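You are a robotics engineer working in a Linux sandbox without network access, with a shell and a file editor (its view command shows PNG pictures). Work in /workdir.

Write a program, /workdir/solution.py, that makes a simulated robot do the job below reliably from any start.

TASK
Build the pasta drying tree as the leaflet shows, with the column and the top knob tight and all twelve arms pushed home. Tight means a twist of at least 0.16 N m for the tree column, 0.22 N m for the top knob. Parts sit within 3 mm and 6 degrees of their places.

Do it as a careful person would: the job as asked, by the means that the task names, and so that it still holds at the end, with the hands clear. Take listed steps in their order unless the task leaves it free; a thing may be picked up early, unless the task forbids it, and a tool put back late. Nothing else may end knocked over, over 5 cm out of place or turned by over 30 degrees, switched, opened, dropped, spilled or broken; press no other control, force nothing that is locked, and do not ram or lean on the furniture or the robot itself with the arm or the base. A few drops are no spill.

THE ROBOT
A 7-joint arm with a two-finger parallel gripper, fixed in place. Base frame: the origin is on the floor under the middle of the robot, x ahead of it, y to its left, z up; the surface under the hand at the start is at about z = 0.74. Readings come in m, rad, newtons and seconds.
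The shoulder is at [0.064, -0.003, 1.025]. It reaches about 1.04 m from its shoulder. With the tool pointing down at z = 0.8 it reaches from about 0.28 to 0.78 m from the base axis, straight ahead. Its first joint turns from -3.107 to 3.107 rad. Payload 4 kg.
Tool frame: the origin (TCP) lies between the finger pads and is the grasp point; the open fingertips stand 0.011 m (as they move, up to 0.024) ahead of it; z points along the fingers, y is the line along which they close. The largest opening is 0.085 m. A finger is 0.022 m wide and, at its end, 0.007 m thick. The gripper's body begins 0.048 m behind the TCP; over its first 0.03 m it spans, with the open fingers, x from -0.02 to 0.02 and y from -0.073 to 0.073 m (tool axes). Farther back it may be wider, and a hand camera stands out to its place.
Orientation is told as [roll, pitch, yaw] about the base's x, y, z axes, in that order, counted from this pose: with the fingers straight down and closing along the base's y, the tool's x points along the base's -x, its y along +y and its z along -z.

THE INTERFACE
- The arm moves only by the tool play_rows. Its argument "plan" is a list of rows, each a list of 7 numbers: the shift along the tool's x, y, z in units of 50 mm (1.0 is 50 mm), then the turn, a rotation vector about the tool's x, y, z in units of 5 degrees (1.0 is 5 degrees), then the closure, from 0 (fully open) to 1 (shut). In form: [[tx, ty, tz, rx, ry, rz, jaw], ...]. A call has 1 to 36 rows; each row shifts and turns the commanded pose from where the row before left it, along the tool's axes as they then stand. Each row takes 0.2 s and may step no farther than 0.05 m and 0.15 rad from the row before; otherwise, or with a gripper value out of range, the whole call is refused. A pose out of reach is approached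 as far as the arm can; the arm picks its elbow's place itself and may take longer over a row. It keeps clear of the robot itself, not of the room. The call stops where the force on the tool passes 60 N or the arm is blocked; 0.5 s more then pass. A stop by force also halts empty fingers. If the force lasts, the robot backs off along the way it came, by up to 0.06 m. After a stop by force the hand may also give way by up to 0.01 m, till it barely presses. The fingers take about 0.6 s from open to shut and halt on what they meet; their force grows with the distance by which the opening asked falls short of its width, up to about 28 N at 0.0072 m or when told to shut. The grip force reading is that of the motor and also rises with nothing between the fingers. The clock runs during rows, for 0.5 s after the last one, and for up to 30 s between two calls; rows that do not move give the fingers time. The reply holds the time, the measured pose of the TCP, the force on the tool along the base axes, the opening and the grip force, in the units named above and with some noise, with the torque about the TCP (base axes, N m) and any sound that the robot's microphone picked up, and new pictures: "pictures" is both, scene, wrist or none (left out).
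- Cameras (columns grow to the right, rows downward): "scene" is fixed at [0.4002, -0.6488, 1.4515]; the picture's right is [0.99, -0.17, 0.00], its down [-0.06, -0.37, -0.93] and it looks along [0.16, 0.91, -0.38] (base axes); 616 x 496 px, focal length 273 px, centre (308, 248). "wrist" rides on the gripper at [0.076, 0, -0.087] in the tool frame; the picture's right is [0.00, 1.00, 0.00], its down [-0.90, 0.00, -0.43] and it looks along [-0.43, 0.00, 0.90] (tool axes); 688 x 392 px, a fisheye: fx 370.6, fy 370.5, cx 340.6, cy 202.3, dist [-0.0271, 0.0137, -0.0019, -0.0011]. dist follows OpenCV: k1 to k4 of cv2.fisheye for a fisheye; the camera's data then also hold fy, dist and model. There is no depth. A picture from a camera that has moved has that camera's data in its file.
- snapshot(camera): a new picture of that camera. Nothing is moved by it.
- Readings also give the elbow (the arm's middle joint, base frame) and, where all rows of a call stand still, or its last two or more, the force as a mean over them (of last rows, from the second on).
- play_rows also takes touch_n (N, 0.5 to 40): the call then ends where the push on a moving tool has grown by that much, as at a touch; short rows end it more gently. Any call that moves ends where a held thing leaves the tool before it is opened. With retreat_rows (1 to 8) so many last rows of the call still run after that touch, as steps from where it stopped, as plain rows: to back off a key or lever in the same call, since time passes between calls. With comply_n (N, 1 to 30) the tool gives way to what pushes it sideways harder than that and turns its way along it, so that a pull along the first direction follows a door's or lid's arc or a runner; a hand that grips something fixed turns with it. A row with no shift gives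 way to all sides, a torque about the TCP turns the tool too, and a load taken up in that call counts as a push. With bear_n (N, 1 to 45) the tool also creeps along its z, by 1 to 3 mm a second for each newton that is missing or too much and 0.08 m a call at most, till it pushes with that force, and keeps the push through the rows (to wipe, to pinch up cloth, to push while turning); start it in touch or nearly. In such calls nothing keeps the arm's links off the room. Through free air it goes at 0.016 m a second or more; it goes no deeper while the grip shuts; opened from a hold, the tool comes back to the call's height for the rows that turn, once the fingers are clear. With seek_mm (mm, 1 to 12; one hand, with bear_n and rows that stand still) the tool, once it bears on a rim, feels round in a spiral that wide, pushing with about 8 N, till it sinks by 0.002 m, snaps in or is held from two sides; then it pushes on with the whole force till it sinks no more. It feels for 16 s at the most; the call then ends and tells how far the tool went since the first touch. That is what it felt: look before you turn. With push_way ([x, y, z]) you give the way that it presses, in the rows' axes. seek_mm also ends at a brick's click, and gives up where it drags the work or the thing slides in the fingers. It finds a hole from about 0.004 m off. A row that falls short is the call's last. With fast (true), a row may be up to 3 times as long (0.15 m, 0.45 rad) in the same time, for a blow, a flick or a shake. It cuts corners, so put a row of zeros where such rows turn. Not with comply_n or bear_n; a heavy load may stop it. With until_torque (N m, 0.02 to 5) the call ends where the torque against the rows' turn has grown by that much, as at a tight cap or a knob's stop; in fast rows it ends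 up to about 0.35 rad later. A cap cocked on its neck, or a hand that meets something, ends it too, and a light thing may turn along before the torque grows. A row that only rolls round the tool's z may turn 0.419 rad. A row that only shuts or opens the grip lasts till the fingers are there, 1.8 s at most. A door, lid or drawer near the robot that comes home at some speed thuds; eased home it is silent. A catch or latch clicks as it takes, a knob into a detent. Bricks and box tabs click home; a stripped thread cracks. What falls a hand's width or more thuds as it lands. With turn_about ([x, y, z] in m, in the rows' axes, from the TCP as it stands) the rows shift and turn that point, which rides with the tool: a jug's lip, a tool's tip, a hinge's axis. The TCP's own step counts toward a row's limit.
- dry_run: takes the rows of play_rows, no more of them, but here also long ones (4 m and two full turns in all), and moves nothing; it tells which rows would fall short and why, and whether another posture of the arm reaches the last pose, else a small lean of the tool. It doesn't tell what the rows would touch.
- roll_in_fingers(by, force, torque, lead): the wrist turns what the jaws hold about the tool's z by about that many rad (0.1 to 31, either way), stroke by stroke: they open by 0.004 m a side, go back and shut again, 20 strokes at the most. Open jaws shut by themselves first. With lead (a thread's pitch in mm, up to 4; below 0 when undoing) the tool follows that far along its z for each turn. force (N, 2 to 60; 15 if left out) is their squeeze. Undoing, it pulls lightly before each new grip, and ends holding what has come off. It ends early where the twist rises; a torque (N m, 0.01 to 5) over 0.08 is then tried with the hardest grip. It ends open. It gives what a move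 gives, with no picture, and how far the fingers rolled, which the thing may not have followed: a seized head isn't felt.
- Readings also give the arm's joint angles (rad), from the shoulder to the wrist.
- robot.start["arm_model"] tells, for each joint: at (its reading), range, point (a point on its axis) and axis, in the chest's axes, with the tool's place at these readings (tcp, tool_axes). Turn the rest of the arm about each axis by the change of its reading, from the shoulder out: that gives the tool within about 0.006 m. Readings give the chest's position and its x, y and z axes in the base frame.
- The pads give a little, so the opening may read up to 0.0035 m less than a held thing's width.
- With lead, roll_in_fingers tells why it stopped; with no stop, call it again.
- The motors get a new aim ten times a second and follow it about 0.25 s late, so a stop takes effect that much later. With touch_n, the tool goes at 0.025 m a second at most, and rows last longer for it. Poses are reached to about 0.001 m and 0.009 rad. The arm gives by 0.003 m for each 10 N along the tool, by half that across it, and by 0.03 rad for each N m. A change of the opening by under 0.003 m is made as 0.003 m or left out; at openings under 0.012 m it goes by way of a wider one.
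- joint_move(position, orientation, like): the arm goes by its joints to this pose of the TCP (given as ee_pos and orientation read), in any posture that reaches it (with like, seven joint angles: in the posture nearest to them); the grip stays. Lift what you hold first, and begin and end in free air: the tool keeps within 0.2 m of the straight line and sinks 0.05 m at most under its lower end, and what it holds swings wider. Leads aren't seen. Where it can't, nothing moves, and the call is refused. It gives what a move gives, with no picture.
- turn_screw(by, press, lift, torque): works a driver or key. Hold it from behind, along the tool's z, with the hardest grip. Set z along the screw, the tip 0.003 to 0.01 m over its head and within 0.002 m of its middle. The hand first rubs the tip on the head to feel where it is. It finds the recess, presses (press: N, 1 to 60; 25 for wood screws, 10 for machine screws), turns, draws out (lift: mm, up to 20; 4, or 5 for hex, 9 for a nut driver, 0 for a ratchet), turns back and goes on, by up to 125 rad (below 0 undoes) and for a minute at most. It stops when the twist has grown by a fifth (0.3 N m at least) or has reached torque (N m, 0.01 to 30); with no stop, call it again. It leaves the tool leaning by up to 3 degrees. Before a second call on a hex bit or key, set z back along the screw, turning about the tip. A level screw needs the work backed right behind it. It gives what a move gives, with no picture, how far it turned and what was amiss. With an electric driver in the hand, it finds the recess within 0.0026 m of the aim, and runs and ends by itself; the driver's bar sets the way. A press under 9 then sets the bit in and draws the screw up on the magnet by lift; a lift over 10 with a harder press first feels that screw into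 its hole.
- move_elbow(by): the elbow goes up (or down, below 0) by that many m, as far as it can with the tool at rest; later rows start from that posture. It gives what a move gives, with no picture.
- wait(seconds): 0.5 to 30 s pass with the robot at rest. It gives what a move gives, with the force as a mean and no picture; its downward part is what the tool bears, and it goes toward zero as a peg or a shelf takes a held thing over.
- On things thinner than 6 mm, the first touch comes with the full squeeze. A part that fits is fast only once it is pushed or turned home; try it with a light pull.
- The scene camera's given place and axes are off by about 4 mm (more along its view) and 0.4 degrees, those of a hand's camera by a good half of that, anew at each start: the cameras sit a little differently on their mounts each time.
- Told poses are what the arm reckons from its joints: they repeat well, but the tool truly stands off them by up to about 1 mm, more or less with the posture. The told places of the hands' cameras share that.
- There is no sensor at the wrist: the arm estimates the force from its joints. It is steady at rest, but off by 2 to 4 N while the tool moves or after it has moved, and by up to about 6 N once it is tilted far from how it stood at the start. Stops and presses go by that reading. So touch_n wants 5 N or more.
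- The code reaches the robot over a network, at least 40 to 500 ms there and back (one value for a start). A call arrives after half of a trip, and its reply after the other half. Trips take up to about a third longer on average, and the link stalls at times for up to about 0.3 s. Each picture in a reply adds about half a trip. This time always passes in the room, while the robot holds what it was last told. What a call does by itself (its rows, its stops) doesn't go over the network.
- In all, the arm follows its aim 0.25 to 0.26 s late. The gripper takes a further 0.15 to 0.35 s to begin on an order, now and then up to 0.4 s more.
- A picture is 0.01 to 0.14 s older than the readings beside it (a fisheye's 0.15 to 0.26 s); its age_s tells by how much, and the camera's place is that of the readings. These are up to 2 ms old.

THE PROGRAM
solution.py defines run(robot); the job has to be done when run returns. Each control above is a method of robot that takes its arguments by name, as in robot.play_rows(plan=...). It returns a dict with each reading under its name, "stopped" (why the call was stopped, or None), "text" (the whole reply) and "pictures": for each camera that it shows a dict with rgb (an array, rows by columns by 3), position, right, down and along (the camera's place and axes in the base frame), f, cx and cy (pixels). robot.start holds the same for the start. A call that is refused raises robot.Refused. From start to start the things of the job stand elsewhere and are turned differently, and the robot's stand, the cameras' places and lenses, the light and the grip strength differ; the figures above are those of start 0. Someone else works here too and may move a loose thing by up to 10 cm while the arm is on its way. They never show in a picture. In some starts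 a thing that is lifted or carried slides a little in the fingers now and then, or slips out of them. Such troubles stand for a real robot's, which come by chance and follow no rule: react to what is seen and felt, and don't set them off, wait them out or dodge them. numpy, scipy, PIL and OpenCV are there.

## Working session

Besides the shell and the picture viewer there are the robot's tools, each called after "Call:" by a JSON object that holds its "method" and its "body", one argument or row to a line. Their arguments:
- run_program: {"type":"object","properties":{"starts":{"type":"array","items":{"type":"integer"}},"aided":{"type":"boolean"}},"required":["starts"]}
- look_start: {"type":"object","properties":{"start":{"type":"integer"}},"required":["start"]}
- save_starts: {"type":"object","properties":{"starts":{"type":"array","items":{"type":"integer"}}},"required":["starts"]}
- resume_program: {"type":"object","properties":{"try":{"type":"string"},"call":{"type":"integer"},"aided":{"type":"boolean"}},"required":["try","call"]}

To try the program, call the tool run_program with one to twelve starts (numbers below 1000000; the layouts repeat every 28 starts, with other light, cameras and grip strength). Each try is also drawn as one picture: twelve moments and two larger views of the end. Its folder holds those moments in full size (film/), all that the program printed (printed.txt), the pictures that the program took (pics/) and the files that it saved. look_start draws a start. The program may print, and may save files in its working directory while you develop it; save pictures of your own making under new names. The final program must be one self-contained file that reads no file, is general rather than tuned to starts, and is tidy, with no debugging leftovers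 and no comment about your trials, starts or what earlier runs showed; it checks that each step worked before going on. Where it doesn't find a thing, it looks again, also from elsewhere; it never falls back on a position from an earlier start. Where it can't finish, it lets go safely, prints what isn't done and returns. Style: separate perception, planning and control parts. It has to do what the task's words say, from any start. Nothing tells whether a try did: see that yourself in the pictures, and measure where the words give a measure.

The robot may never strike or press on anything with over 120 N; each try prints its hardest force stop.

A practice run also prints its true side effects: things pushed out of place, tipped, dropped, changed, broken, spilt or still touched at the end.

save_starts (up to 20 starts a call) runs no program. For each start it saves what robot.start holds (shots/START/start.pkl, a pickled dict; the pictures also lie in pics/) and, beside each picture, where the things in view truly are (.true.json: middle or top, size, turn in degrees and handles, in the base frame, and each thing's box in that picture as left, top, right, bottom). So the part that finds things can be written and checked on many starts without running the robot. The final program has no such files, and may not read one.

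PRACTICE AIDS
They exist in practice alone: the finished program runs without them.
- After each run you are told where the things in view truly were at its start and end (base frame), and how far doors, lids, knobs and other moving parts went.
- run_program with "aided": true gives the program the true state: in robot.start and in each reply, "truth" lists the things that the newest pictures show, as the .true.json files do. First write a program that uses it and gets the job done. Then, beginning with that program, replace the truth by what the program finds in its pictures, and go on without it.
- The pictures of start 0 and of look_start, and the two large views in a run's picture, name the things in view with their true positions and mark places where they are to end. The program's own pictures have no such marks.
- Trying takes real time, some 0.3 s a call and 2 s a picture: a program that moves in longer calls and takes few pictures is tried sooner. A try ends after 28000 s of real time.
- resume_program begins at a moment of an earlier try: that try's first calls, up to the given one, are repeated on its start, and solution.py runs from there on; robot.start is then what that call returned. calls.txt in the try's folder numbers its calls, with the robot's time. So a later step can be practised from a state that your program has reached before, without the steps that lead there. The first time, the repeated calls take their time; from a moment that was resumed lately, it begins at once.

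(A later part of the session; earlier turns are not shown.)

```bash
cd /workdir; cat src/70_looking.py
```

```text
# ======================================================================================
# Control: looking
# ======================================================================================

class Eyes:
    """Takes the hand camera to where it is needed and keeps the scene up to date."""

    SWEEP_STEP, LEFTMOST, SWEEP_HEIGHT, SAFE_HEIGHT = np.radians(17), np.radians(125), 1.175, 1.04
    SWEEPS = ((0.52, 0.0, 0.0), (0.44, 0.5, 0.35), (0.56, 0.25, -0.3), (0.38, 0.75, 0.0))
    HOLE_CONTRAST, TREE_MOVED, TREE_TURNED = 0.17, 0.0025, np.radians(3)

    def __init__(self, arm, scene, planner):
        self.arm, self.kin, self.scene, self.planner = arm, arm.kin, scene, planner
        self.camera, self.latest = HandCamera(), None
        self.first_bearing, self.bearings, self.sweeps = self.kin.bearing_of(arm.pose.p), [], 0

    def look(self):
        """A view from where the hand is, without what the held part hides."""
        picture = self.arm.picture()
        if self.camera.table_tint is None:
            self.camera.learn_tint([picture])
        self.latest = View(self.camera, picture, self.arm.opening)
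        return self.latest.without([self.arm.load()] if self.arm.held else [])

    def look_from(self, poses, costs, opening=None):
        """A view from the best of the poses that can be reached."""
        spheres = self.arm.spheres(None if self.arm.held else opening)
        poses = self.planner.best_viewpoints(stack(poses), np.array(costs), spheres, self.arm.posture())
        for pose in poses[:2] + poses[3:40:8]:
            with contextlib.suppress(NoWay):
                self.arm.travel(pose, self.scene.obstacles(), opening)
                return self.look()
        raise NoWay("there is no room to look from")

    def look_at(self, point, side, slant, distance, spread=np.pi, aims=((0.35, 0.0),), opening=None):
        """A view of the point, as nearly as there is room from this side, at this slant and from so far."""
        options = list(itertools.product(
            np.arange(-spread, spread + 0.01, np.pi / 12), (0, -0.15, 0.15, -0.35), (0, 0.04, 0.09, 0.16), aims))
        poses = [aimed_at(point, side + a, slant + b, distance + c, *aim) for a, b, c, aim in options]
        return self.look_from(poses, [abs(a) + 1.5 * abs(b) + 5 * c for a, b, c, _ in options], opening)

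    def look_down_on(self, point, turn, distance):
        """A view from straight above, with the camera on this side as seen from the robot."""
        options = list(itertools.product(np.radians(np.arange(-150, 151, 15)), (0.3, 0.15, 0.45), (0, 0.05, 0.12, 0.2)))
        poses = [aimed_at(point, self.kin.bearing_of(point) + a, 0.0, distance + c, b) for a, b, c in options]
        return self.look_from(poses, [abs(a - turn) + abs(b - 0.3) + 8 * c for a, b, c in options], MAX_OPENING)

    def look_across(self, part):
        """Two views of a part on the table, one from either side of it."""
        across, aims = bearing(part.pose.axis) + np.pi / 2, ((0.3, 0.0), (0.3, 0.4), (0.3, -0.4))
        return [self.look_at(part.middle, across + turn, 0.4, 0.22, aims=aims, opening=MAX_OPENING / 2)
                for turn in (0, np.pi)]

    # ---- the table

    def station(self, at, distance, twist, height):
        return holding(CAMERA_PLACE, at_height(self.kin.shoulder + distance * heading(at), height),
                       tool_axes(at - np.pi / 2 + twist))

    def first_sweep(self):
        """Views along an arc over the table: to the left, then to the right, as far as the table goes."""
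        arm, views, self.bearings = self.arm, [], []
        arm.move(Pose(at_height(arm.pose.p, max(arm.pose.p[2], self.SAFE_HEIGHT + 0.06)), arm.pose.R))
        distance, _, twist = self.SWEEPS[0]
        for steps, ahead in ((range(8), (0.45, 2.0)), (range(-1, -8, -1), (-1.0, 0.08))):
            for at in np.minimum(self.first_bearing + self.SWEEP_STEP * np.array(steps), self.LEFTMOST):
                try:
                    arm.travel(self.station(at, distance, twist, self.SWEEP_HEIGHT), [Wall(self.SAFE_HEIGHT * UP, UP)])
                except NoWay:
                    break
                views.append(self.look())
                self.bearings.append(at)
                seen = wrap(self.kin.bearing_of(table_points(views[-1:], self.kin.shoulder)) - at)
                if np.sum((seen > ahead[0]) & (seen < ahead[1])) < 200 or at == self.LEFTMOST:
                    break
        if not views:
            raise Trouble("there is no way to look over the table")
        self.camera.learn_tint([view.picture for view in views])
        return [View(self.camera, view.picture, MAX_OPENING) for view in views]

    def sweep(self):
        """Views along the arc again, each time from somewhere else."""
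        self.sweeps += 1
        distance, phase, twist = self.SWEEPS[self.sweeps % len(self.SWEEPS)]
        height = max([self.SWEEP_HEIGHT] + [part.reversed().p[2] + 0.14 for part in self.scene.mounted])
        bearings, views = np.minimum(np.sort(self.bearings) + (phase - 0.5) * self.SWEEP_STEP, self.LEFTMOST), []
        options = list(itertools.product((0, 0.06), (0, 0.05)))
        for at in bearings[::1 if self.kin.bearing_of(self.arm.pose.p) < bearings.mean() else -1]:
            with contextlib.suppress(NoWay):
                poses = [self.station(at, distance - less, twist, height + rise) for less, rise in options]
                views.append(self.look_from(poses, [8 * (less + rise) for less, rise in options], MAX_OPENING))
        if not views:
            raise Trouble("there is no way to look over the table")
        return views

    def survey(self):
        """Finds the table and all that is on it, and the camera's mounting error."""
        scene, views = self.scene, self.first_sweep()
        scene.table = find_table(views, scene.shoulder)
        scene.leaflet = find_leaflet(views, scene.table)
        scene.racks = find_racks([view.without(scene.screens()) for view in views], scene.table)
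        finder = Finder(views, scene)
        bases = finder.standing(BASE)
        if not (bases and finder.standing(COLUMN)):
            views += self.sweep()
        self.calibrate(bases[:1] + finder.standing(HUB)[:3], views)
        self.take_stock(views)
        views += [self.look_down_on(scene.base.middle, turn, distance)
                  for turn, distance in ((-2.2, 0.33), (-1.6, 0.22), (0.0, 0.22), (1.6, 0.22), (2.2, 0.33))]
        self.calibrate([scene.base] + scene.of_kind(HUB) + scene.of_kind(SPACER), views)
        self.take_stock(views)

    def calibrate(self, parts, views):
        fit = OutlineFit(parts, [sliding(0.01)] * len(parts), views, calibrate=True)
        fit.run(0.012)
        fit.run(0.004)

    def take_stock(self, views):
        """Finds the racks, the base, the tree on it and the parts that are still loose."""
        scene = self.scene
        scene.racks = find_racks([view.without(scene.screens()) for view in views], scene.table) or scene.racks
        bases = Finder(views, replace(scene, mounted=[])).standing(BASE, 0.35 if scene.mounted else 0.6)
        if not scene.mounted:
            if not bases:
                raise Lost("the base was not found")
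            scene.base = bases[0]
        else:
            if bases and level_distance(bases[0].middle, scene.base.middle) > 0.004:
                scene.move_tree(bases[0].middle - scene.base.middle)
            self.check_tree()
            if not all(arm.support for arm in scene.built(ARM)):
                self.inspect_arms()
        scene.loose = []
        for kind, count in KIT.items():
            if left := count - len(scene.built(kind)) - bool(self.arm.held and self.arm.held.kind is kind):
                scene.loose += sorted(Finder(views, scene).all_of(kind, left), key=scene.trust, reverse=True)[:left]
        trace("stock", ' '.join(f"{part.kind.name[0]}{part.support:.2f}" + ('' if part.plumb or part.kind is ARM else f'{part.middle.round(3)}{part.pose.axis.round(2)}') for part in scene.loose))

    # ---- single parts

    def refit(self, part, views):
        """A better estimate of a loose part, which takes its place in the scene."""
        views = [view.without([thing for thing in self.scene.mounted if thing.middle[2] > part.middle[2]])
                 for view in views]
        guess = part
        if part.kind is KNOB or not (part.plumb or part.kind is ARM):
            guess = likeliest_rest(part, views, self.scene.ground(part.core().mean(0)))
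        if guess.plumb:
            shift = sighted(guess, views, 0.5)
            better = None if shift is None else replace(guess, pose=guess.pose.shifted(shift))
        else:
            better = seen_lying(guess, views)
        if better is None or better.support < 0.4 or part.kind is ARM and self.scene.is_rail(better):
            self.scene.misses.append(part.middle)
            raise Lost(f"the {part.kind.name} is no longer where it was seen")
        trace("refit", part.kind.name, better.support, (better.middle - part.middle) * 1e3, better.middle)
        self.scene.loose[self.scene.loose.index(part)] = better
        return better

    def hole_turn(self, hub, views):
        """The turn that brings the hub's x onto one of its holes, or None if they are not seen."""
        turn, contrast = hole_yaw(hub, views)
        trace("   yaw", np.degrees(turn), contrast, np.degrees(bearing(hub.pose.R[:, 0]) + turn) % 90)
        return turn if contrast > self.HOLE_CONTRAST else None

    def check_held(self):
        """Takes the pose of the part in the hand from the latest view; it has to sit about as it was taken."""
        arm, expected = self.arm, self.arm.load()
        sitting = expected.kind is ARM and sitting_in_hand(expected, arm.pose, self.latest, self.scene.woodwork())
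        found = sitting or seen_in_hand(expected, arm.pose, self.latest)
        trace("held", found.kind.name, support(expected, [self.latest]), found.support, "foot",
              expected.pose.local(found.pose.p) @ expected.pose.R.T @ arm.pose.R * 1e3, "tip",
              np.degrees(turn_vector(found.pose.R @ expected.pose.R.T) @ arm.pose.R[:, 1]), arm.opening * 1e3)
        if sitting or found.support > 0.33:
            arm.held = Held(found.kind, found.pose.inverse() @ arm.pose)
        slipped = not sitting if found.kind is ARM else arm.load().pose.gap(expected.pose)[0] > 0.007
        if slipped or not arm.grips(found.kind):
            raise BadGrip(f"the {found.kind.name} has shifted in the fingers")

    # ---- the tree

    def past_arms(self, view):
        """The view without the arms that may hide a part of the trunk."""
        towards = unit(at_height(view.pose.p - self.scene.base.pose.p, 0))
        return view.without([arm for arm in self.scene.built(ARM) if arm.pose.axis @ towards > -0.35])

    def track(self, part, view):
        """Shifts the tree to where the view shows this part of it; returns how far, infinite if it is not seen."""
        shift = sighted(part, [self.past_arms(view)], 0.45, 0.7)
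        if shift is None:
            return np.inf
        self.scene.move_tree(shift)
        return np.linalg.norm(shift)

    def trunk(self):
        """What is known to stand on the axis of the tree, as one part."""
        parts = [part for part in self.scene.built(COLUMN, HUB, SPACER) if part.support]
        return stacked(parts) if parts else self.scene.base

    def check_tree(self):
        """Looks from two sides for where the tree stands, for its last part and for the holes of its hubs.

        Returns whether the holes of all hubs were seen.
        """
        scene, hubs, last = self.scene, self.scene.built(HUB), self.scene.built(COLUMN, HUB, SPACER, KNOB)[-1]
        point = scene.on_axis(min(last.pose.p[2], stack_height(1)) + 0.014 + 0.04 * (last.kind is COLUMN))
        views = [self.look_at(point, bearing(self.arm.pose.world(CAMERA_PLACE) - point), 1.0, 0.21)]
        views.append(self.look_at(point, bearing(views[0].pose.p - point) - np.copysign(1.3, self.arm.posture()[5]),
                                  1.0, 0.21))
        views = [self.past_arms(view) for view in views]
        shift = sighted(self.trunk(), views, 0.5)
        if shift is None:
            raise Lost("the tree is no longer where it was seen")
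        scene.move_tree(shift)
        trace("tree", shift * 1e3, scene.base.pose.p)
        if not last.support:
            last.support = float(sighted(last, views, 0.33) is not None)
            scene.mounted = [part for part in scene.mounted if part is not last or last.support]
        turns = {hub: turn for hub in scene.built(HUB) if (turn := self.hole_turn(hub, views)) is not None}
        self.turn_hubs(turns)
        return len(turns) == len(hubs)

    def turn_hubs(self, turns):
        """Takes over measured turns of hubs; hubs that the knob locks can only turn with the whole tree."""
        common = np.median(list(turns.values())) if turns and self.scene.built(KNOB) else 0.0
        common *= abs(common) > self.TREE_TURNED
        self.scene.move_tree(turn=common)
        for hub, turn in turns.items():
            hub.pose = hub.pose @ spin(turn - common)

    def confirm(self, part):
        """Checks that a part that was put on the axis of the tree is there."""
        if not part.support:
            view = self.look()
            part.support = float(sighted(part, [view], 0.4) is not None)
            if not part.support or self.track(self.trunk(), view) > self.TREE_MOVED:
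                self.check_tree()
        if not part.support:
            raise Lost(f"the {part.kind.name} is not on the tree")

    def sight_post(self, post, in_doubt):
        """Looks past the held part at the base or the rod below; returns whether the hand had to go elsewhere."""
        view = self.look()
        self.check_held()
        moved = self.track(post, view.without(self.scene.built(HUB, SPACER)))
        if post.kind is BASE and moved == np.inf:
            raise Lost("the base is no longer where it was seen")
        if post.kind is BASE or moved <= self.TREE_MOVED and not in_doubt:
            return False
        self.check_tree()
        return True

    def measure_hole(self, hub, way):
        """Looks past the held arm at the hole that faces this way; returns its pose as it is seen."""
        aims = list(itertools.product((0.55, 0.35), (-0.3, 0.3)))
        self.look_at(hub.middle + HUB.radius * way, bearing(way), 0.92, 0.22, np.pi / 4, aims)
        self.check_held()
        view = self.past_arms(self.latest.without([self.arm.load()]))
        if self.track(self.trunk(), view) > self.TREE_MOVED:
            self.check_tree()
        offset = hole_offset(hub, max(hole_poses(hub.pose), key=lambda hole: hole.axis @ way).axis, view)
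        if offset is None:
            self.check_tree()
        turn, rise = offset or (0.0, 0.0)
        self.turn_hubs({hub: turn})
        return max(self.scene.free_holes(hub), key=lambda hole: hole.axis @ way).shifted(rise * UP)

    def hanging_in(self, hole, views):
        """The arm that the views show in this hole, or None."""
        core = self.scene.built(HUB, SPACER, KNOB)
        arm = seen_in_hole(hole, [view.without(core) for view in views])
        trace("   hanging", arm.support, self.scene.protrusion(arm) * 1e3, np.degrees(np.arcsin(-arm.pose.axis[2])),
              np.degrees(wrap(bearing(arm.pose.axis) - bearing(hole.axis))))
        return arm if arm.support > 0.3 else None

    def inspect_arms(self):
        """Looks down on all four sides of the tree and takes the arms as they are seen in their holes."""
        scene, hubs = self.scene, self.scene.built(HUB)
        views = [self.look_down_on(hole.advanced(0.11).p, wrap(self.arm.posture()[5]), 0.27)
                 for hole in hole_poses(hubs[1].pose)]
        shift = sighted(self.trunk(), [self.past_arms(view.without(scene.built(KNOB))) for view in views], 0.4)
        if shift is not None:
            scene.move_tree(shift)
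        arms = [self.hanging_in(hole, views) for hub in hubs for hole in hole_poses(hub.pose)]
        scene.mounted = scene.built(COLUMN, HUB, SPACER, KNOB) + [arm for arm in arms if arm]
```

```bash
cd /workdir; ./build.sh; cp -r src tmp/src_059; cat exp/trace.py; cat src/40_planning.py
```

```text
import os, pickle, io, sys, time as _time
np.set_printoptions(precision=4, suppress=True, linewidth=250)
_S = dict(robot=None, calls=0, time=0, truth=None, job=None, cpu=0.0, last=None)
class _P(pickle.Pickler):
    def persistent_id(s, o):
        if isinstance(o, type) and globals().get(o.__name__) is o and o.__module__ == Pose.__module__: return ('c', o.__name__)
        if isinstance(o, Kind) and globals().get(o.name.upper()) is o: return ('c', o.name.upper())
def _state():
    j = _S['job']
    if j is None: return None
    b = io.BytesIO(); e = j.eyes
    _P(b).dump(dict(scene=e.scene, camera=e.camera, kin=e.kin, bearings=e.bearings, held=e.arm.held, aim=e.arm.aim, closure=e.arm.closure, left=len(j.left), sweeps=e.sweeps))
    return b.getvalue()
def trace(*a):
    def f(v):
        if isinstance(v, (float, np.floating)): return f"{v:.2f}"
        if isinstance(v, np.ndarray): return str(np.round(v, 4 if v.size and np.abs(v).max() < 1.3 and a[0] in ('refit', 'tree', 'rolled') else 1))
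        return str(v)[:600]
    with open('trace.txt', 'a') as o: o.write(f"[{_S['calls']} {_S['time']:.0f}s c{_S['cpu']:.0f}] " + ' '.join(map(f, a)) + '\n')
    if a[0] in ('STEP', 'TROUBLE'):
        with open('states.pkl', 'ab') as o: pickle.dump((_S['calls'], str(a[1]), _state()), o)
class _Spy:
    def __init__(s, r): s.r = r; s.start = r.start; s.Refused = r.Refused
    def __getattr__(s, n):
        def call(**k):
            before = _state() if k.get('pictures') else None
            if _S['last'] is not None: _S['cpu'] += _time.process_time() - _S['last']
            r = getattr(s.r, n)(**k); _S['calls'] += 1; _S['time'] = r['time']
            if r.get('truth'): _S.setdefault('recent', []).append(r['truth'])
            odd = [l.split(';')[0] for l in r['text'].split('\n') if l.split(':')[0] not in ('stops so far','time','ee_pos','orientation','force','ft_torque','width','grip_force','joint angles','elbow','chest position','chest axes','truth','mean force','joints allow a turn about the tool\'s z of') and not l.startswith('picture') and l.strip() and not (n == 'roll_in_fingers' and l.split(':')[0] in ('fingers rolled', 'strokes')) and not (n == 'move_elbow' and l.startswith('out of reach')) and 'torque grew' not in l and 'changed by as much' not in l]
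            if odd: trace('   !', n, ' | '.join(odd))
            with open('calls.pkl', 'ab') as o:
                pickle.dump(dict(n=n, i=_S['calls'], k={a: b for a, b in k.items() if a != 'plan'}, rows=len(k.get('plan', ())), r={a: b for a, b in r.items() if a != 'pictures'}, state=before, pic={a: b for a, b in r['pictures']['wrist'].items() if a != 'rgb'} if r.get('pictures') else None), o)
            _S['last'] = _time.process_time()
            return r
        return call
_init = Job.__init__
def _new(self, robot):
    st = None
    if '_RESUME' in globals():
        import base64, zlib
        class _U(pickle.Unpickler):
            def persistent_load(s, pid): return globals()[pid[1]]
        st = _U(io.BytesIO(zlib.decompress(base64.b64decode(_RESUME)))).load()
        Kinematics.__init__ = lambda k, start: k.__dict__.update(st['kin'].__dict__)
    _init(self, robot); _S['job'] = self
    if st:
        self.scene.__dict__.update(st['scene'].__dict__)
        self.eyes.camera, self.eyes.bearings, self.eyes.sweeps = st['camera'], st['bearings'], st['sweeps']
        self.arm.held, self.arm.aim, self.arm.closure = st['held'], st['aim'], st['closure']
        self.left = self.left[-st['left']:][:_STEPS]; _S['calls'] = _CALL
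Job.__init__ = _new
_run = run
def run(robot):
    _run(_Spy(robot))
# ======================================================================================
# Planning: kinematics, clearances, paths
# ======================================================================================

def finger_spheres(opening):
    """Rows of (x, y, z, radius) in the tool frame that fill the two finger pads."""
    tip, inner = fingertip_reach(opening), opening / 2
    one = [(x, inner + 0.0035, tip - s, 0.0035)
           for s in (0.0035, 0.010, 0.017, 0.024, 0.031) for x in (-0.0078, 0.0, 0.0078)]
    one += [(x, inner + 0.008, tip - s, 0.005) for s in (0.020, 0.030) for x in (-0.005, 0.005)]
    return np.array(one + [(x, -y, z, r) for x, y, z, r in one])


def body_spheres(opening):
    """The same for the finger links, the gripper's body, the cameras and the wrist."""
    tip, inner = fingertip_reach(opening), opening / 2
    one = [(x, inner + 0.008, tip - 0.045, 0.009) for x in (-0.011, 0.011)]
    one += [(x, inner + 0.023, tip - 0.051, 0.009) for x in (-0.006, 0.006)]
    one += [(0, 0.027, -0.066, 0.02), (0, 0.044 + inner / 4, -0.066, 0.02), (0.06, 0.025, -0.14, 0.025)]
    middle = [(0, 0, -0.068, 0.02), (-0.044, 0, -0.088, 0.016), (-0.044, 0, -0.106, 0.016),
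              (0.080, 0, -0.094, 0.024), (0.05, 0, -0.11, 0.014), (0, 0, -0.31, 0.055)]
    middle += [(0, 0, -z, 0.04) for z in (0.115, 0.145, 0.18, 0.22, 0.26)]
    return np.array(one + [(x, -y, z, r) for x, y, z, r in one] + middle)


def hand_spheres(opening):
    """The same for the whole hand, with the space that the fingers sweep as they shut."""
    across = np.linspace(-1, 1, int(opening / 0.012) + 2) * max(opening / 2 - 0.003, 0)
    swept = [(0, y, fingertip_reach(2 * abs(y)) - s, 0.01) for y in across for s in (0.01, 0.028)]
    return np.vstack([finger_spheres(opening), swept, body_spheres(opening)])


def carried(poses, spheres):
    return poses.p[..., None, :] + spheres[:, :3] @ np.swapaxes(poses.R, -1, -2)


def clearance(pts, radii, obstacles):
    """For each set of spheres the smallest gap to the obstacles; gaps over 5 cm are not told apart."""
    gap = np.full(len(pts), 0.05)
    centres = pts.mean(1)
    spans = (np.linalg.norm(pts - centres[:, None], axis=-1) + radii).max(1)
    for shape in obstacles:
        near = shape.distance(centres) - spans < gap
        if near.any():
            gap[near] = np.minimum(gap[near], (shape.distance(pts[near]) - radii).min(-1))
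    return gap


class Kinematics:
    """The arm with its elbow as high as the robot's mast lets it be.

    A posture is the bearing of the wrist, the pitch of the upper arm before it swings aside, and joints 4 to 7.
    """

    LOW = np.array([-2.9, -0.6, 0.16, -2.4, 0.35, -2.95])
    HIGH = np.array([2.9, 1.7, 2.47, 2.4, 2.0, 2.95])
    LINK_RADIUS, ELBOW_PLAY, MAX_SWING = 0.055, 0.04, 0.95
    MAST = Box(upright((-0.055, 0.169, 1.1)), np.array([0.028, 0.028, 0.5]))
    HEAD = Box(upright((-0.02, 0.18, 1.53)), np.array([0.07, 0.06, 0.065]))
    UPPER_ROOM, FORE_ROOM = 0.06, 0.1       # how far from the mast's axis the links pass

    def __init__(self, start):
        model = start["arm_model"]
        point = np.array(model["point"])
        chest, axes = np.array(start["chest position"]), np.array(start["chest axes"])
        self.shoulder = chest + np.array([point[0, 0], point[0, 1], point[1, 2]]) @ axes
        self.upper = np.linalg.norm(point[3] - point[1])
        self.fore = np.linalg.norm(point[5] - point[3])
        self.hand = np.linalg.norm(np.array(model["tcp"]) - point[5])

    def rise(self, q4):
        """The angle between the upper arm and the line from shoulder to wrist."""
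        return np.arctan2(self.fore * np.sin(q4), self.upper + self.fore * np.cos(q4))

    def swing(self, q):
        """How far the elbow swings to the right, about the line to the wrist, for both links to pass the mast."""
        swing = np.zeros(q.shape[:-1])
        if np.all(q[..., 0] < np.pi / 2):
            return swing
        rise = self.rise(q[..., 2])
        line = about(2, q[..., 0]) @ about(1, q[..., 1] + rise)
        along, radius = self.upper * np.cos(rise), self.upper * np.sin(rise) + 1e-6
        wrist = self.shoulder + (along + self.fore * np.cos(q[..., 2] - rise))[..., None] * line[..., 2]
        for end, side, room in ((self.shoulder, -1, self.UPPER_ROOM), (wrist, 1, self.FORE_ROOM)):
            graze = np.arcsin(np.minimum(room / level_distance(self.MAST.pose.p, end), 1))
            normal = heading(bearing(self.MAST.pose.p - end) + side * (graze + np.pi / 2))
            x, y, z = (dot(normal, line[..., i]) for i in range(3))
            share = (dot(normal, end - self.shoulder) - along * z) / (radius * np.hypot(x, y))
            needed = np.arctan2(-y, -x) - np.arccos(np.clip(share, -1, 1)) + np.maximum(share - 1, 0)
            swing = np.maximum(swing, needed * (side * z > 0) * (q[..., 0] > np.pi / 2))
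        return swing

    def link_axes(self, q):
        """The axes of the upper arm and of the forearm."""
        rise = self.rise(q[..., 2])
        upper = about(2, q[..., 0]) @ about(1, q[..., 1] + rise) @ about(2, self.swing(q)) @ about(1, -rise)
        return upper, upper @ about(1, q[..., 2])

    def inverse(self, poses):
        d = poses.p - self.hand * poses.R[..., 2] - self.shoulder
        out = np.hypot(d[..., 0], d[..., 1])
        bend = (out ** 2 + d[..., 2] ** 2 - self.upper ** 2 - self.fore ** 2) / (2 * self.upper * self.fore)
        q4 = np.arccos(np.clip(bend, -1, 1))
        q = np.stack([bearing(d), np.arctan2(out, d[..., 2]) - self.rise(q4), q4], -1)
        m = np.swapaxes(self.link_axes(q)[1], -1, -2) @ poses.R @ about(2, np.pi)
        q5 = -np.arctan2(m[..., 1, 2], m[..., 0, 2])
        q6 = np.arccos(np.clip(m[..., 2, 2], -1, 1))
        q7 = -np.arctan2(m[..., 2, 1], -m[..., 2, 0])
        return np.concatenate([q, np.stack([q5, q6, q7], -1)], -1)

    def forward(self, q):
        """Elbow, wrist and tool pose."""
        upper, fore = self.link_axes(q)
        R = fore @ about(2, -q[..., 3]) @ about(1, q[..., 4]) @ about(2, np.pi - q[..., 5])
        elbow = self.shoulder + self.upper * upper[..., 2]
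        wrist = elbow + self.fore * fore[..., 2]
        return elbow, wrist, Pose(wrist + self.hand * R[..., 2], R)

    def margin(self, q):
        """How far the posture is from the nearest end of a working range."""
        return np.minimum(np.minimum(q - self.LOW, self.HIGH - q).min(-1), (self.MAX_SWING - self.swing(q)) / 2)

    def link_clearance(self, q, obstacles):
        elbow, wrist, _ = self.forward(q)
        fore, upper = np.arange(6) / 6, np.array([0.15, 0.3, 0.45])
        pts = [elbow + t * (wrist - elbow) for t in fore] + [elbow + t * (self.shoulder - elbow) for t in upper]
        return clearance(np.stack(pts, -2), self.LINK_RADIUS + self.ELBOW_PLAY * (1 - np.r_[fore, upper]), obstacles)

    def gaps(self, q, spheres, obstacles):
        """The least room between the arm with these spheres on its tool, the obstacles and itself."""
        elbow, _, poses = self.forward(q)
        pts, upper = carried(poses, spheres), (elbow - self.shoulder)[:, None]
        along = np.clip(dot(pts - self.shoulder, upper) / self.upper ** 2, 0, 1)
        own = np.linalg.norm(pts - self.shoulder - along[..., None] * upper, axis=-1) - spheres[:, 3] - self.LINK_RADIUS
        return np.min([own.min(1), clearance(pts, spheres[:, 3], obstacles + [self.MAST, self.HEAD]),
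                       self.link_clearance(q, obstacles), 0.2 * (self.MAX_SWING - self.swing(q))], 0)

    def bearing_of(self, point):
        return bearing(np.asarray(point) - self.shoulder)

    def range_of(self, point):
        return level_distance(point, self.shoulder)


class RoadMap:
    """Finds a path between two postures that is straight in joint space from corner to corner."""

    MARGINS = ((0.02, 0.2), (0.008, 0.04))      # the room wanted, and how fast it has to grow from the ends
    EFFORT = np.array([1.6, 1.6, 1.2, 1.0, 1.0, 1.0])
    MAX_CHECKS = 500

    def __init__(self, kinematics, q_from, q_to, spheres, obstacles):
        self.kin, self.spheres, self.obstacles = kinematics, spheres, obstacles
        self.nodes = np.array([q_from, q_to])
        self.end_gaps = self.kin.gaps(self.nodes, spheres, obstacles)
        self.end_places = carried(self.kin.forward(self.nodes)[2], spheres[::8])
        self.edges = {}

    def legs(self):
        """Dense stacks of tool poses from corner to corner, or None."""
        chain = [0, 1]
        if not self.clear(0, 1, 0):
            self.nodes = np.vstack([self.nodes, self.candidates()])
            chain = self.search(0) or self.search(1)
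        return chain and [self.kin.forward(self.between(a, b, 0.01))[2] for a, b in zip(chain, chain[1:])]

    def candidates(self):
        """Postures beside both ends, and ones above the direct way that are drawn in or upright."""
        ends, found = self.nodes[:2], []
        poses = self.kin.forward(ends)[2]
        for way, distance in itertools.product(itertools.product((-1, 0, 1), (-1, 0, 1), (-1, 0)), (0.04, 0.11)):
            for rise in (0, distance):
                found.append(self.postures(poses.shifted(distance * poses.R @ unit(way) + rise * UP), ends))
        line = np.linspace(*ends, 5)
        poses = self.kin.forward(line)[2]
        righting = turn_matrix(unit(np.cross(poses.axis, -UP)) * np.arccos(np.clip(-poses.axis[:, 2:], -1, 1)))
        for rise, inward, R in itertools.product(
                (0.03, 0.08, 0.15, 0.23, 0.32, 0.42), (0.0, 0.08, 0.17, 0.28, -0.08), (poses.R, righting @ poses.R)):
            found.append(self.postures(Pose(poses.p + rise * UP - inward * heading(line[:, 0]), R), line))
        q = np.vstack(found)
        q = np.vstack([q, q + np.random.default_rng(0).normal(0, (0.25, 0.15, 0.15, 0.3, 0.3, 0.8), q.shape)])
        return q[self.kin.margin(q) >= 0]

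    def postures(self, poses, like):
        q = self.kin.inverse(poses)
        q[:, 5] = np.clip(like[:, 5] + wrap(q[:, 5] - like[:, 5]), self.kin.LOW[5], self.kin.HIGH[5])
        return q

    def free(self, q):
        """For each of the margins, which of the postures keep it."""
        places = carried(self.kin.forward(q)[2], self.spheres[::8])
        travel = np.linalg.norm(places[:, None] - self.end_places, axis=-1).mean(-1)
        gaps = self.kin.gaps(q, self.spheres, self.obstacles)
        return [gaps >= np.minimum(room, (self.end_gaps - 0.001 + growth * travel).min(1))
                for room, growth in self.MARGINS]

    def between(self, a, b, step):
        one, other = self.nodes[[a, b]]
        return np.linspace(one, other, int(np.abs(other - one).max() / step) + 2)

    def clear(self, a, b, tier):
        edge = min(a, b), max(a, b)
        if edge not in self.edges:
            self.edges[edge] = [free.all() for free in self.free(self.between(a, b, 0.035))]
        return self.edges[edge][tier]

    def search(self, tier):
        """Grows a tree of nodes from each end, short detours first, until the two meet."""
        cost = np.linalg.norm((self.nodes[:, None] - self.nodes) * self.EFFORT, axis=-1)
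        free, trees = self.free(self.nodes)[tier], ({0: None}, {1: None})
        order = [node for node in np.argsort(cost[0] + cost[1]) if free[node] and node > 1]
        limit = len(self.edges) + self.MAX_CHECKS
        for node in [1] + order[:30] + order[::7] + order:
            for end, tree in enumerate(trees):
                if node not in tree:
                    near = sorted(tree, key=lambda other: cost[node, other])[:2] + [end]
                    tree.update(itertools.islice(((node, other) for other in near if self.clear(node, other, tier)), 1))
            if node in trees[0] and node in trees[1]:
                return self.shortened(self.branch(trees[0], node)[::-1] + self.branch(trees[1], node)[1:], tier)
            if len(self.edges) > limit:
                break
        return None

    @staticmethod
    def branch(tree, node):
        chain = [node]
        while tree[chain[-1]] is not None:
            chain.append(tree[chain[-1]])
        return chain

    def shortened(self, chain, tier):
        kept = chain[:1]
        while kept[-1] != chain[-1]:
            kept.append(next(node for node in chain[::-1] if self.clear(kept[-1], node, tier)))
        return kept
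```

```bash
cd /workdir; cat src/50_grasps.py
```

```text
# ======================================================================================
# Planning: grasps
# ======================================================================================

def grasp(kind, lean, out, level, camera_high=False):
    """The tool's pose in a part's frame, with the wrist leaning from the part's z towards its x.

    The middle of the fingertips stands at x = out and z = level.
    """
    axes = tool_axes(0.0, lean) @ about(2, np.pi * camera_high)
    return holding(fingertip_reach(kind.grip_width) * UP, (out, 0, level), axes)


def arm_grasps():
    """Grasps across an arm; the best are near its middle and let the hand camera see its tip."""
    for tilt, level, bite, high in itertools.product(
            (-0.6, -0.45, -0.3, -0.2, -0.1, 0.0, 0.15, 0.3, 0.45, 0.6), (0.08, 0.095, 0.11, 0.125, 0.145),
            (0.0045, 0.009), (True, False)):
        pose = grasp(ARM, np.pi / 2 + tilt, PAD_WIDTH / 2 * abs(np.sin(tilt)) - bite, level, high)
        to_tip = pose.inverse().p - CAMERA_PLACE
        blind = not 0 < np.arctan2(-to_tip[0], to_tip[2]) < CAMERA_REACH
        yield pose, 0.8 * abs(tilt + 0.2) + 4 * (level - 0.08) + 0.5 * blind + 0.1 * (not high) + 0.05 * (bite < 0.005)


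def column_grasps():
    for lean, level in itertools.product((0.7, 0.85, 1.05, 1.3), (0.055, 0.07)):
        yield grasp(COLUMN, lean, -0.009, level), 0.3 * abs(lean - 0.85) + 3 * abs(level - 0.07)


def knob_grasps():
    for lean, high in itertools.product((0.0, 0.25, 0.5, 0.8, 1.1), (False, True)):
        level = KNOB_CENTRE - 0.012 * np.cos(lean) + 0.003 * np.sin(lean)
        yield grasp(KNOB, lean, -0.008 * np.sin(lean), level, high), 0.5 * lean + 0.05 * high


def ring_grasps(kind):
    """Grasps of a hub or spacer; leaning ones keep the gripper's body off the rod."""
    for lean, depth, high in itertools.product((0.0, 0.35, 0.65, 0.8, 0.95), (0.009, 0.004), (False, True)):
        pose = grasp(kind, lean, -depth * np.sin(lean), 0.004 + PAD_WIDTH / 2 * np.sin(lean), high)
        yield pose, 0.5 * abs(lean - 0.8) + 0.1 * (depth < 0.005) + 0.3 * high


@functools.cache
def grasp_choices(kind):
    """A stack of grasps for this kind of part, and how much each is disliked."""
    makers = {ARM: arm_grasps, COLUMN: column_grasps, KNOB: knob_grasps}
    poses, costs = zip(*(makers[kind]() if kind in makers else ring_grasps(kind)))
    grasps, body = stack(poses), body_spheres(kind.grip_width)
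    free = clearance(carried(grasps, body), body[:, 3], [Part(kind, upright(np.zeros(3)))]) > 0.002
    return grasps[free], np.array(costs)[free]


def open_width(kind, swivel=0.0):
    """The opening with which the fingers come up to a part, which may lie askew between them."""
    return kind.grip_width + (0.014 if kind is ARM else 0.022) + 0.03 * abs(swivel)


def swivelled(tools, angle):
    """The tool poses turned about the vertical through the shut fingertips."""
    turn, tip = about(2, angle), fingertip_reach(ARM.grip_width) * tools.axis
    return Pose(tools.p + tip - tip @ turn.T, turn @ tools.R)


def turned_frames(pose, rolls):
    """The pose turned about its z: all round if it stands, else by the rolls from x up."""
    if abs(pose.axis[2]) > 0.7:
        return pose @ spin(np.radians(np.arange(0, 360, 15)))
    return Pose(pose.p, axes_along(pose.axis)) @ spin(np.pi + np.array(rolls))


@dataclass
class Target:
    """A place for a part: its pose there, and the straight way in as the shift back out."""
    pose: Pose
    way_out: np.ndarray
    keyed: bool = False     # only quarter turns about its z are alike


@dataclass
class Pick:
    part: Part
    frame: Pose             # the part's pose once it is held, turned or reversed so that the grasp applies
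    grasp: Pose
    opening: float
    score: float

    @property
    def tool(self):
        return self.frame @ self.grasp

    def spun(self, turn):
        """The same pick with the part's frame turned about its z."""
        return replace(self, frame=self.frame @ spin(turn), grasp=spin(-turn) @ self.grasp)


@dataclass
class Held:
    """A part in the hand, with the tool's pose in its frame."""
    kind: Kind
    grasp: Pose

    def part(self, tool):
        return Part(self.kind, tool @ self.grasp.inverse())

    def spheres(self):
        return self.part(upright(np.zeros(3))).spheres()


class GraspPlanner:
    """Rates tool poses: an ease of 1 is comfortable, one of 0 or less is not possible."""

    BACK_OFF, LIFT, RETREAT, GOOD_PICK = 0.08, 0.06, 0.05, 1.3
    PICK_ROLLS = (0, -0.1, 0.1, -0.2, 0.2, -0.4, 0.4)
    PLACE_ROLLS = (0, -0.25, 0.25, -0.5, 0.5, -0.8, 0.8)
    SWIVELS = (-0.3, 0.3, -0.6, 0.6)

    def __init__(self, kinematics, scene):
        self.kin, self.scene = kinematics, scene

    def ease(self, stations, without=()):
        """The least ease over the stations, which are pairs of a stack of poses and an opening."""
        shape = stations[0][0].p.shape[:-1]
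        flat = [Pose(poses.p.reshape(-1, 3), np.broadcast_to(poses.R, shape + (3, 3)).reshape(-1, 3, 3))
                for poses, _ in stations]
        postures = [self.kin.inverse(poses) for poses in flat]
        ease = np.minimum(1, np.min([self.kin.margin(q) for q in postures], 0) / 0.25)
        ease[np.ptp([q[:, 5] for q in postures], axis=0) > np.pi] = -1
        grounds, uprights = self.scene.grounds(), self.scene.uprights(*without)
        for poses, q, (_, opening) in zip(flat, postures, stations):
            alive = np.flatnonzero(ease > 0)
            if len(alive):
                fingers = finger_spheres(opening)
                pts = carried(poses[alive], fingers)
                ease[alive] = np.min([
                    ease[alive],
                    (clearance(pts, fingers[:, 3], grounds) - 0.0005) / 0.001,
                    (clearance(pts, fingers[:, 3], uprights) - 0.001) / 0.005,
                    (self.kin.gaps(q[alive], body_spheres(opening), grounds + uprights) - 0.003) / 0.012], 0)
        return ease.reshape(shape)

    def pick_ease(self, part, poses, swivel=0.0):
        wide, shut = open_width(part.kind, swivel), part.kind.grip_width
        return self.ease([(poses, shut), (poses, wide), (poses.advanced(-0.03), wide),
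                          (poses.advanced(-self.BACK_OFF), wide), (poses.shifted(self.LIFT * UP), shut)], [part])

    def place_ease(self, kind, target, poses):
        wide, shut = open_width(kind), kind.grip_width
        ease = self.ease([(poses, wide), (poses.shifted(target.way_out), shut),
                          (poses.shifted(target.way_out / 2), shut), (poses.advanced(-self.RETREAT), wide)])
        spheres = Part(kind, target.pose.shifted(target.way_out)).spheres()
        room = clearance(spheres[None, :, :3], spheres[:, 3], self.scene.fixtures())[0]
        return np.minimum(ease, (room - 0.003) / 0.02)

    def placing_table(self, kind, targets, among=slice(None)):
        """For each grasp the ease of the best target; a keyed part may turn out to have any yaw."""
        grasps, best = grasp_choices(kind)[0][among], []
        for target in targets:
            ease = self.place_ease(kind, target, turned_frames(target.pose, self.PLACE_ROLLS)[None] @ grasps[:, None])
            best.append(ease.reshape(len(ease), 4, -1).max(1).min(1) if target.keyed else ease.max(1))
        return np.max(best, 0)

    @staticmethod
    def pick_frames(part, rolls):
        """All the poses of a loose part that are alike."""
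        ends = [part.pose] + ([part.reversed()] if part.kind.reversible and not part.standing else [])
        return stack([frame for end in ends for frame in turned_frames(end, rolls)])

    def best_pick(self, part, placing, posture):
        """The best pick of the part, given the ease of placing it with each grasp; or None.

        An arm that cannot be taken as it lies is taken askew, so that the closing fingers swivel it.
        """
        pick = self.swivelling_pick(part, placing, posture, 0.0)
        if pick or part.kind is not ARM:
            return pick
        picks = [self.swivelling_pick(part, placing, posture, swivel) for swivel in self.SWIVELS]
        return max(filter(None, picks), key=lambda pick: pick.score, default=None)

    def swivelling_pick(self, part, placing, posture, swivel):
        square = np.abs(grasp_choices(part.kind)[0].axis[:, 2]) < 0.22     # else the fingers ride over it
        useful = np.flatnonzero((placing > 0) & (square | (swivel == 0)))
        if not len(useful):
            return None
        grasps, costs = (values[useful, None] for values in grasp_choices(part.kind))
        straight = self.pick_frames(part, self.PICK_ROLLS)[None] @ grasps
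        poses = swivelled(straight, swivel)
        ease, later, roll = self.pick_ease(part, poses, swivel), placing[useful, None], self.kin.inverse(poses)[..., 5]
        for angle in (swivel / 2, swivel) if swivel else ():
            ease[self.room(part, swivelled(straight, angle) @ grasps.inverse()) < 0] = -1
        score = np.minimum(ease, later) + 0.3 * (ease + later) - costs - 1.5 * abs(swivel)
        score -= 0.01 * np.abs(roll - posture[5]) + 0.5 * np.abs(poses.R[..., 2, 1])
        best = np.unravel_index(np.argmax(np.where(ease > 0, score, -np.inf)), score.shape)
        if ease[best] <= 0:
            return None
        hold = grasps[best[0], 0]
        return Pick(part, poses[best] @ hold.inverse(), hold, open_width(part.kind, swivel), float(score[best]))

    def room(self, part, frames):
        """How much room the loose part would have in these poses."""
        spheres = Part(part.kind, upright(np.zeros(3))).spheres()
        pts = carried(frames, spheres).reshape(-1, len(spheres), 3) + 0.002 * UP
        room = clearance(pts, spheres[:, 3], self.scene.obstacles(part)[1:] + [self.scene.near_edge()])
        return room.reshape(frames.p.shape[:-1])

    def any_pick(self, part):
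        """The best pick of the part, whatever is to be done with it; or None."""
        return self.best_pick(part, np.ones(len(grasp_choices(part.kind)[1])), np.zeros(6))

    def cornered(self, part):
        """Whether the part could not be picked up even if all other loose parts were gone."""
        return GraspPlanner(self.kin, replace(self.scene, loose=[])).any_pick(part) is None

    def next_pick(self, kind, placing, posture):
        """The pick to do next: an easy one of a part that was seen well; the tree's surroundings first."""
        def appeal(part):
            from_tree = level_distance(part.middle, self.scene.base.middle)
            return 2 * min(self.scene.trust(part), 0.6) - 3 * min(from_tree, 0.36) - 3 * self.covered(part)

        best, best_merit = None, -np.inf
        for part in sorted(self.scene.of_kind(kind), key=appeal, reverse=True):
            if appeal(part) + self.GOOD_PICK <= best_merit:
                break
            pick = self.best_pick(part, placing, posture)
            if pick and (merit := appeal(part) + min(pick.score, self.GOOD_PICK)) > best_merit:
                best, best_merit = pick, merit
        return best

    def covered(self, part):
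        """Whether another loose part lies across this one."""
        spheres = part.spheres()
        others = [other for other in self.scene.loose if other is not part and other.middle[2] > part.middle[2]]
        return clearance(spheres[None, :, :3] + 0.012 * UP, spheres[:, 3], others)[0] < -0.003

    def placings(self, held, targets, posture):
        """Pairs of a target and the pose in which the held part can be brought there, best first."""
        options = []
        for target in targets:
            quarters = target.pose @ spin(np.arange(4) * np.pi / 2)
            frames = quarters if target.keyed else turned_frames(target.pose, self.PLACE_ROLLS)
            poses = frames @ held.grasp
            ease = self.place_ease(held.kind, target, poses)
            score = ease - 0.02 * np.abs(self.kin.inverse(poses)[:, 5] - posture[5]) - 0.6 * (1 + poses.axis[:, 2])
            options += [(score[i], target, frames[i]) for i in np.flatnonzero(ease > 0)]
        return [option[1:] for option in sorted(options, key=lambda option: -option[0])]

    def mounted_grip(self, part, grasps, costs, posture, turn=0.0):
        """The best frame and grasp for taking hold of a mounted part and turning it by this angle."""
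        frames, holds = turned_frames(part.pose, self.PLACE_ROLLS)[None], grasps[:, None]
        stations = [((frames @ spin(angle) @ holds).advanced(back), open_width(part.kind))
                    for angle in {0.0, turn / 2, turn} for back in (0, -self.RETREAT)]
        ease, poses = self.ease(stations, [part]), frames @ holds
        score = ease - 0.03 * np.abs(self.kin.inverse(poses)[..., 5] - posture[5]) - np.array(costs)[:, None]
        score -= 0.0 if part.standing else 0.5 * np.abs(self.PLACE_ROLLS)
        hold, frame = np.unravel_index(np.argmax(np.where(ease > 0, score, -np.inf)), ease.shape)
        if ease[hold, frame] <= 0:
            raise NoWay(f"there is no room to take hold of the {part.kind.name}")
        return frames[0, frame], grasps[hold]

    def free_places(self, kind, near, on_side=False):
        """Targets a little above the bare table for putting a part aside, the nearest to a point first."""
        table, options = self.scene.table, []
        grid = np.meshgrid(*(np.arange(0.06 - h, h - 0.05, 0.03) for h in table.half[:2]), [SET_DOWN_GAP])
        spots = table.pose.world(np.stack(grid, -1).reshape(-1, 3))
        spots = spots[np.abs(self.kin.range_of(spots) - 0.5) < 0.2]
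        obstacles = self.scene.uprights() + self.scene.racks + [self.scene.near_edge()]
        rests = [Part(kind, upright(np.zeros(3)))]
        if on_side or kind is ARM:
            rests = [lying(kind, np.zeros(3), yaw) for yaw in np.arange(8) * np.pi / 4]
        for rest in rests:
            spheres = rest.spheres()
            pts = spots[:, None] + spheres[:, :3]
            room = np.minimum(clearance(pts, spheres[:, 3], obstacles), self.scene.base.distance(pts).min(1) - 0.1)
            options += [(level_distance(spot, near) - 12 * gap, Target(rest.pose.shifted(spot), self.LIFT * UP))
                        for spot, gap in zip(spots[room > 0.015], room[room > 0.015])]
        options.sort(key=lambda option: option[0])
        return [target for _, target in options[:30:3] + options[30::max(1, len(options) // 20)]]

    def best_viewpoints(self, poses, costs, spheres, posture):
        """Those of the poses at which there is room for the hand with these spheres, best first."""
        q = self.kin.inverse(poses)
        gaps = self.kin.gaps(q, spheres, self.scene.obstacles())
        ease = np.minimum(self.kin.margin(q) / 0.15, (gaps - 0.012) / 0.02)
        order = np.argsort(costs - np.minimum(ease, 1) + 0.03 * np.abs(q[:, 5] - posture[5]))
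        return [poses[i] for i in order if ease[i] > 0]

    def first_hub_yaw(self):
        """The yaw of the bottom hub at which the hardest of the twelve arms is easiest to fit."""
        costs = grasp_choices(ARM)[1]
        among = np.flatnonzero(costs < 1.3)[::2]

        def quality(hole):
            ease = self.placing_table(ARM, [hole_target(hole)], among)
            return np.max(np.where(ease > 0, ease - costs[among], -3))

        def merit(yaw):
            seats = [upright(self.scene.on_axis(stack_height(i)), yaw + i * HUB_STAGGER) for i in range(3)]
            qualities = [quality(hole) for seat in seats for hole in hole_poses(seat)]
            return min(qualities) + np.mean(qualities)

        return max(np.radians(np.arange(0, 90, 10)), key=merit)


@dataclass
class Push:
    """The fingertips meet a part at this point and set out this way, along an arc of this length and turn."""
    point: np.ndarray
    way: np.ndarray
    length: float
    turn: float = 0.0

    def travel(self, share):
        """How far the point has come after this share of the push."""
        angle = share * self.turn
        return share * self.length * np.sinc(angle / (2 * np.pi)) * about(2, angle / 2) @ self.way

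    def outcome(self, part, share=1.0):
        return replace(part, pose=part.pose.turned(self.point, share * self.turn * UP).shifted(self.travel(share)))


class ShovePlanner:
    """Plans how the shut fingers push a part over the ground, out of a corner or into reach."""

    RUN_UP, LIFT, LEVER, STUCK = 0.007, 0.05, 0.055, -2.0

    def __init__(self, planner, part):
        self.planner, self.part = planner, part
        marks = np.arange(-0.006, 0.0061, 0.001)
        nudges = np.array(list(itertools.product(marks, marks, [0.0])))
        room = np.minimum(planner.room(part, stack([part.pose.shifted(nudge) for nudge in nudges])), 0)
        best = np.argmax(room - 0.2 * np.linalg.norm(nudges, axis=1))
        self.nudge, self.least_room = nudges[best], room[best] - 0.001

    def pushes(self):
        """Pushes on the side of the part; if it lies, longer ones on its ends; on an arm, ones that swing it."""
        part, kind = self.part, self.part.kind
        for eighth in range(0, 8, 1 if part.standing else 2):
            way = heading(bearing(part.pose.R[:, 0 if part.standing else 2]) + eighth * np.pi / 4)
            on_end = not part.standing and eighth % 4 == 0
            reach = kind.length / 2 * part.pose.axis * (1 - eighth / 2) if on_end else kind.radius * way
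            for length in (0.03, 0.06, 0.09, 0.12, 0.16, 0.21)[:None if on_end else 3]:
                yield Push(part.middle - reach, way, length)
            if kind is ARM and not on_end:
                for end, length in itertools.product((-1, 1), (0.03, 0.05, 0.08)):
                    lever = end * self.LEVER * part.pose.axis
                    turn = np.copysign(length / np.hypot(self.LEVER, kind.length / 2), np.cross(lever, way)[2])
                    yield Push(part.middle - reach + lever, way, length, turn)

    def passable(self, push):
        """Whether the part gets no deeper into anything; nudge takes it out of what it leans on."""
        poses = stack([push.outcome(self.part, share).pose.shifted(self.nudge) for share in np.linspace(0.1, 1, 10)])
        return self.planner.room(self.part, poses).min() > self.least_room

    def after(self, push):
        """The planner for the scene as the push would leave it."""
        scene, moved = self.planner.scene, push.outcome(self.part)
        loose = [moved if part is self.part else part for part in scene.loose]
        return ShovePlanner(GraspPlanner(self.planner.kin, replace(scene, loose=loose)), moved)

    def merit(self):
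        """How easy the part is to pick up; if it cannot be, less than STUCK by how far the wrist has to reach."""
        if pick := self.planner.any_pick(self.part):
            return np.clip(pick.score, -1, 0.8)
        wrists = self.part.middle + np.outer((-0.23, 0.23), self.part.pose.axis)
        return self.STUCK - 3 * self.planner.kin.range_of(wrists).min()

    def touching(self, push):
        """Tool poses in which the shut fingertips touch the part, and their costs; flat and centred is best."""
        part, point, way, poses, costs = self.part, push.point, push.way, [], []
        fingers, side = finger_spheres(0.0), np.cross(UP, way)
        ground = part.pose.p[2] if part.standing else max(TABLE_Z, point[2] - part.kind.radius)
        for lean, eighth, quarter in itertools.product((0.0, 0.25, 0.5, 0.8, 1.1), range(8), range(4)):
            R = tool_axes(bearing(way) + eighth * np.pi / 4, lean) @ about(2, quarter * np.pi / 2)
            pts = fingers[:, :3] @ R.T
            tip = pts[pts[:, 2] < pts[:, 2].min() + 0.006]
            place = at_height(point - ((tip @ way).max() + 0.0035) * way, ground + 0.006 - tip[:, 2].min())
            left, right = (tip @ side).max() + 0.001, (tip @ side).min() - 0.001
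            poses += [Pose(place - aside * side, R) for aside in ((left + right) / 2, left, right)]
            overhang = max(-R[:, 2] @ way, 0)
            costs += [0.1 * lean + 0.6 * overhang + 0.8 * (eighth % 2) + edge for edge in (0.0, 0.4, 0.4)]
        poses, hand = stack(poses), np.vstack([fingers, body_spheres(0.0)])
        free = clearance(carried(poses, hand) - self.RUN_UP * way, hand[:, 3], [part]) > 0.003
        return poses[free], np.array(costs)[free]

    def path(self, push):
        """The tool's poses for a push: above its start, at its start, from the touch on; None if there is no room."""
        start = -self.RUN_UP * push.way
        steps = [start + self.LIFT * UP, start] + [0.003 * push.way + push.travel(s) for s in np.linspace(0, 1, 5)]
        leaving = [steps[-1] - 0.004 * push.way + rise * UP for rise in (0, self.LIFT)]
        poses, costs = self.touching(push)
        ease = self.planner.ease([(poses.shifted(self.nudge + step), 0.0) for step in steps + leaving], [self.part])
        best = poses[np.argmax(np.where(ease > 0, ease - costs, -np.inf))]
        return [best.shifted(step) for step in steps] if ease.max() > 0 else None

    def options(self):
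        """The pushes for which there is room, best first, each with its path and the merit that it leads to."""
        rated = [(push, self.after(push).merit()) for push in self.pushes() if self.passable(push)]
        for push, merit in sorted(rated, key=lambda pair: 2 * pair[0].length - pair[1]):
            if path := self.path(push):
                yield push, path, merit

    def one_push_frees(self):
        best = next(self.options(), None)
        return best is not None and best[2] > self.STUCK

    def plan(self):
        """A push with its path: one that frees the part, by itself or with a second one, or else one that helps."""
        helpful, now = [], self.merit()
        for push, path, merit in self.options():
            if merit > self.STUCK or self.after(push).one_push_frees():
                return push, path
            if merit > now + 0.03:
                helpful.append((push, path))
        if helpful:
            return helpful[0]
        raise Lost(f"the {self.part.kind.name} lies where it can neither be picked up nor pushed away")


def hole_target(hole):
    return Target(hole, 0.03 * hole.axis)


def aimed_at(point, side, slant, distance, down, across=0.0):
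    """The tool pose whose camera sees the point from this side, so far off the vertical and from so far.

    The line of sight lies by the angles down and across off the tool's z.
    """
    ray = about(1, -down) @ about(0, -across) @ UP
    lean = np.arccos(min(np.cos(slant) / np.cos(across), 0.9999)) - down
    return holding(CAMERA_PLACE + distance * ray, point, tool_axes(side - bearing(-tool_axes(0.0, lean) @ ray), lean))


def search_offsets(first, second, count):
    """Shifts by whole multiples of two steps, from the middle outwards."""
    cells = sorted(itertools.product(range(-3, 4), repeat=2), key=lambda cell: (np.hypot(cell[0], 1.2 * cell[1]), cell))
    return [a * first + b * second for a, b in cells[:count]]
```

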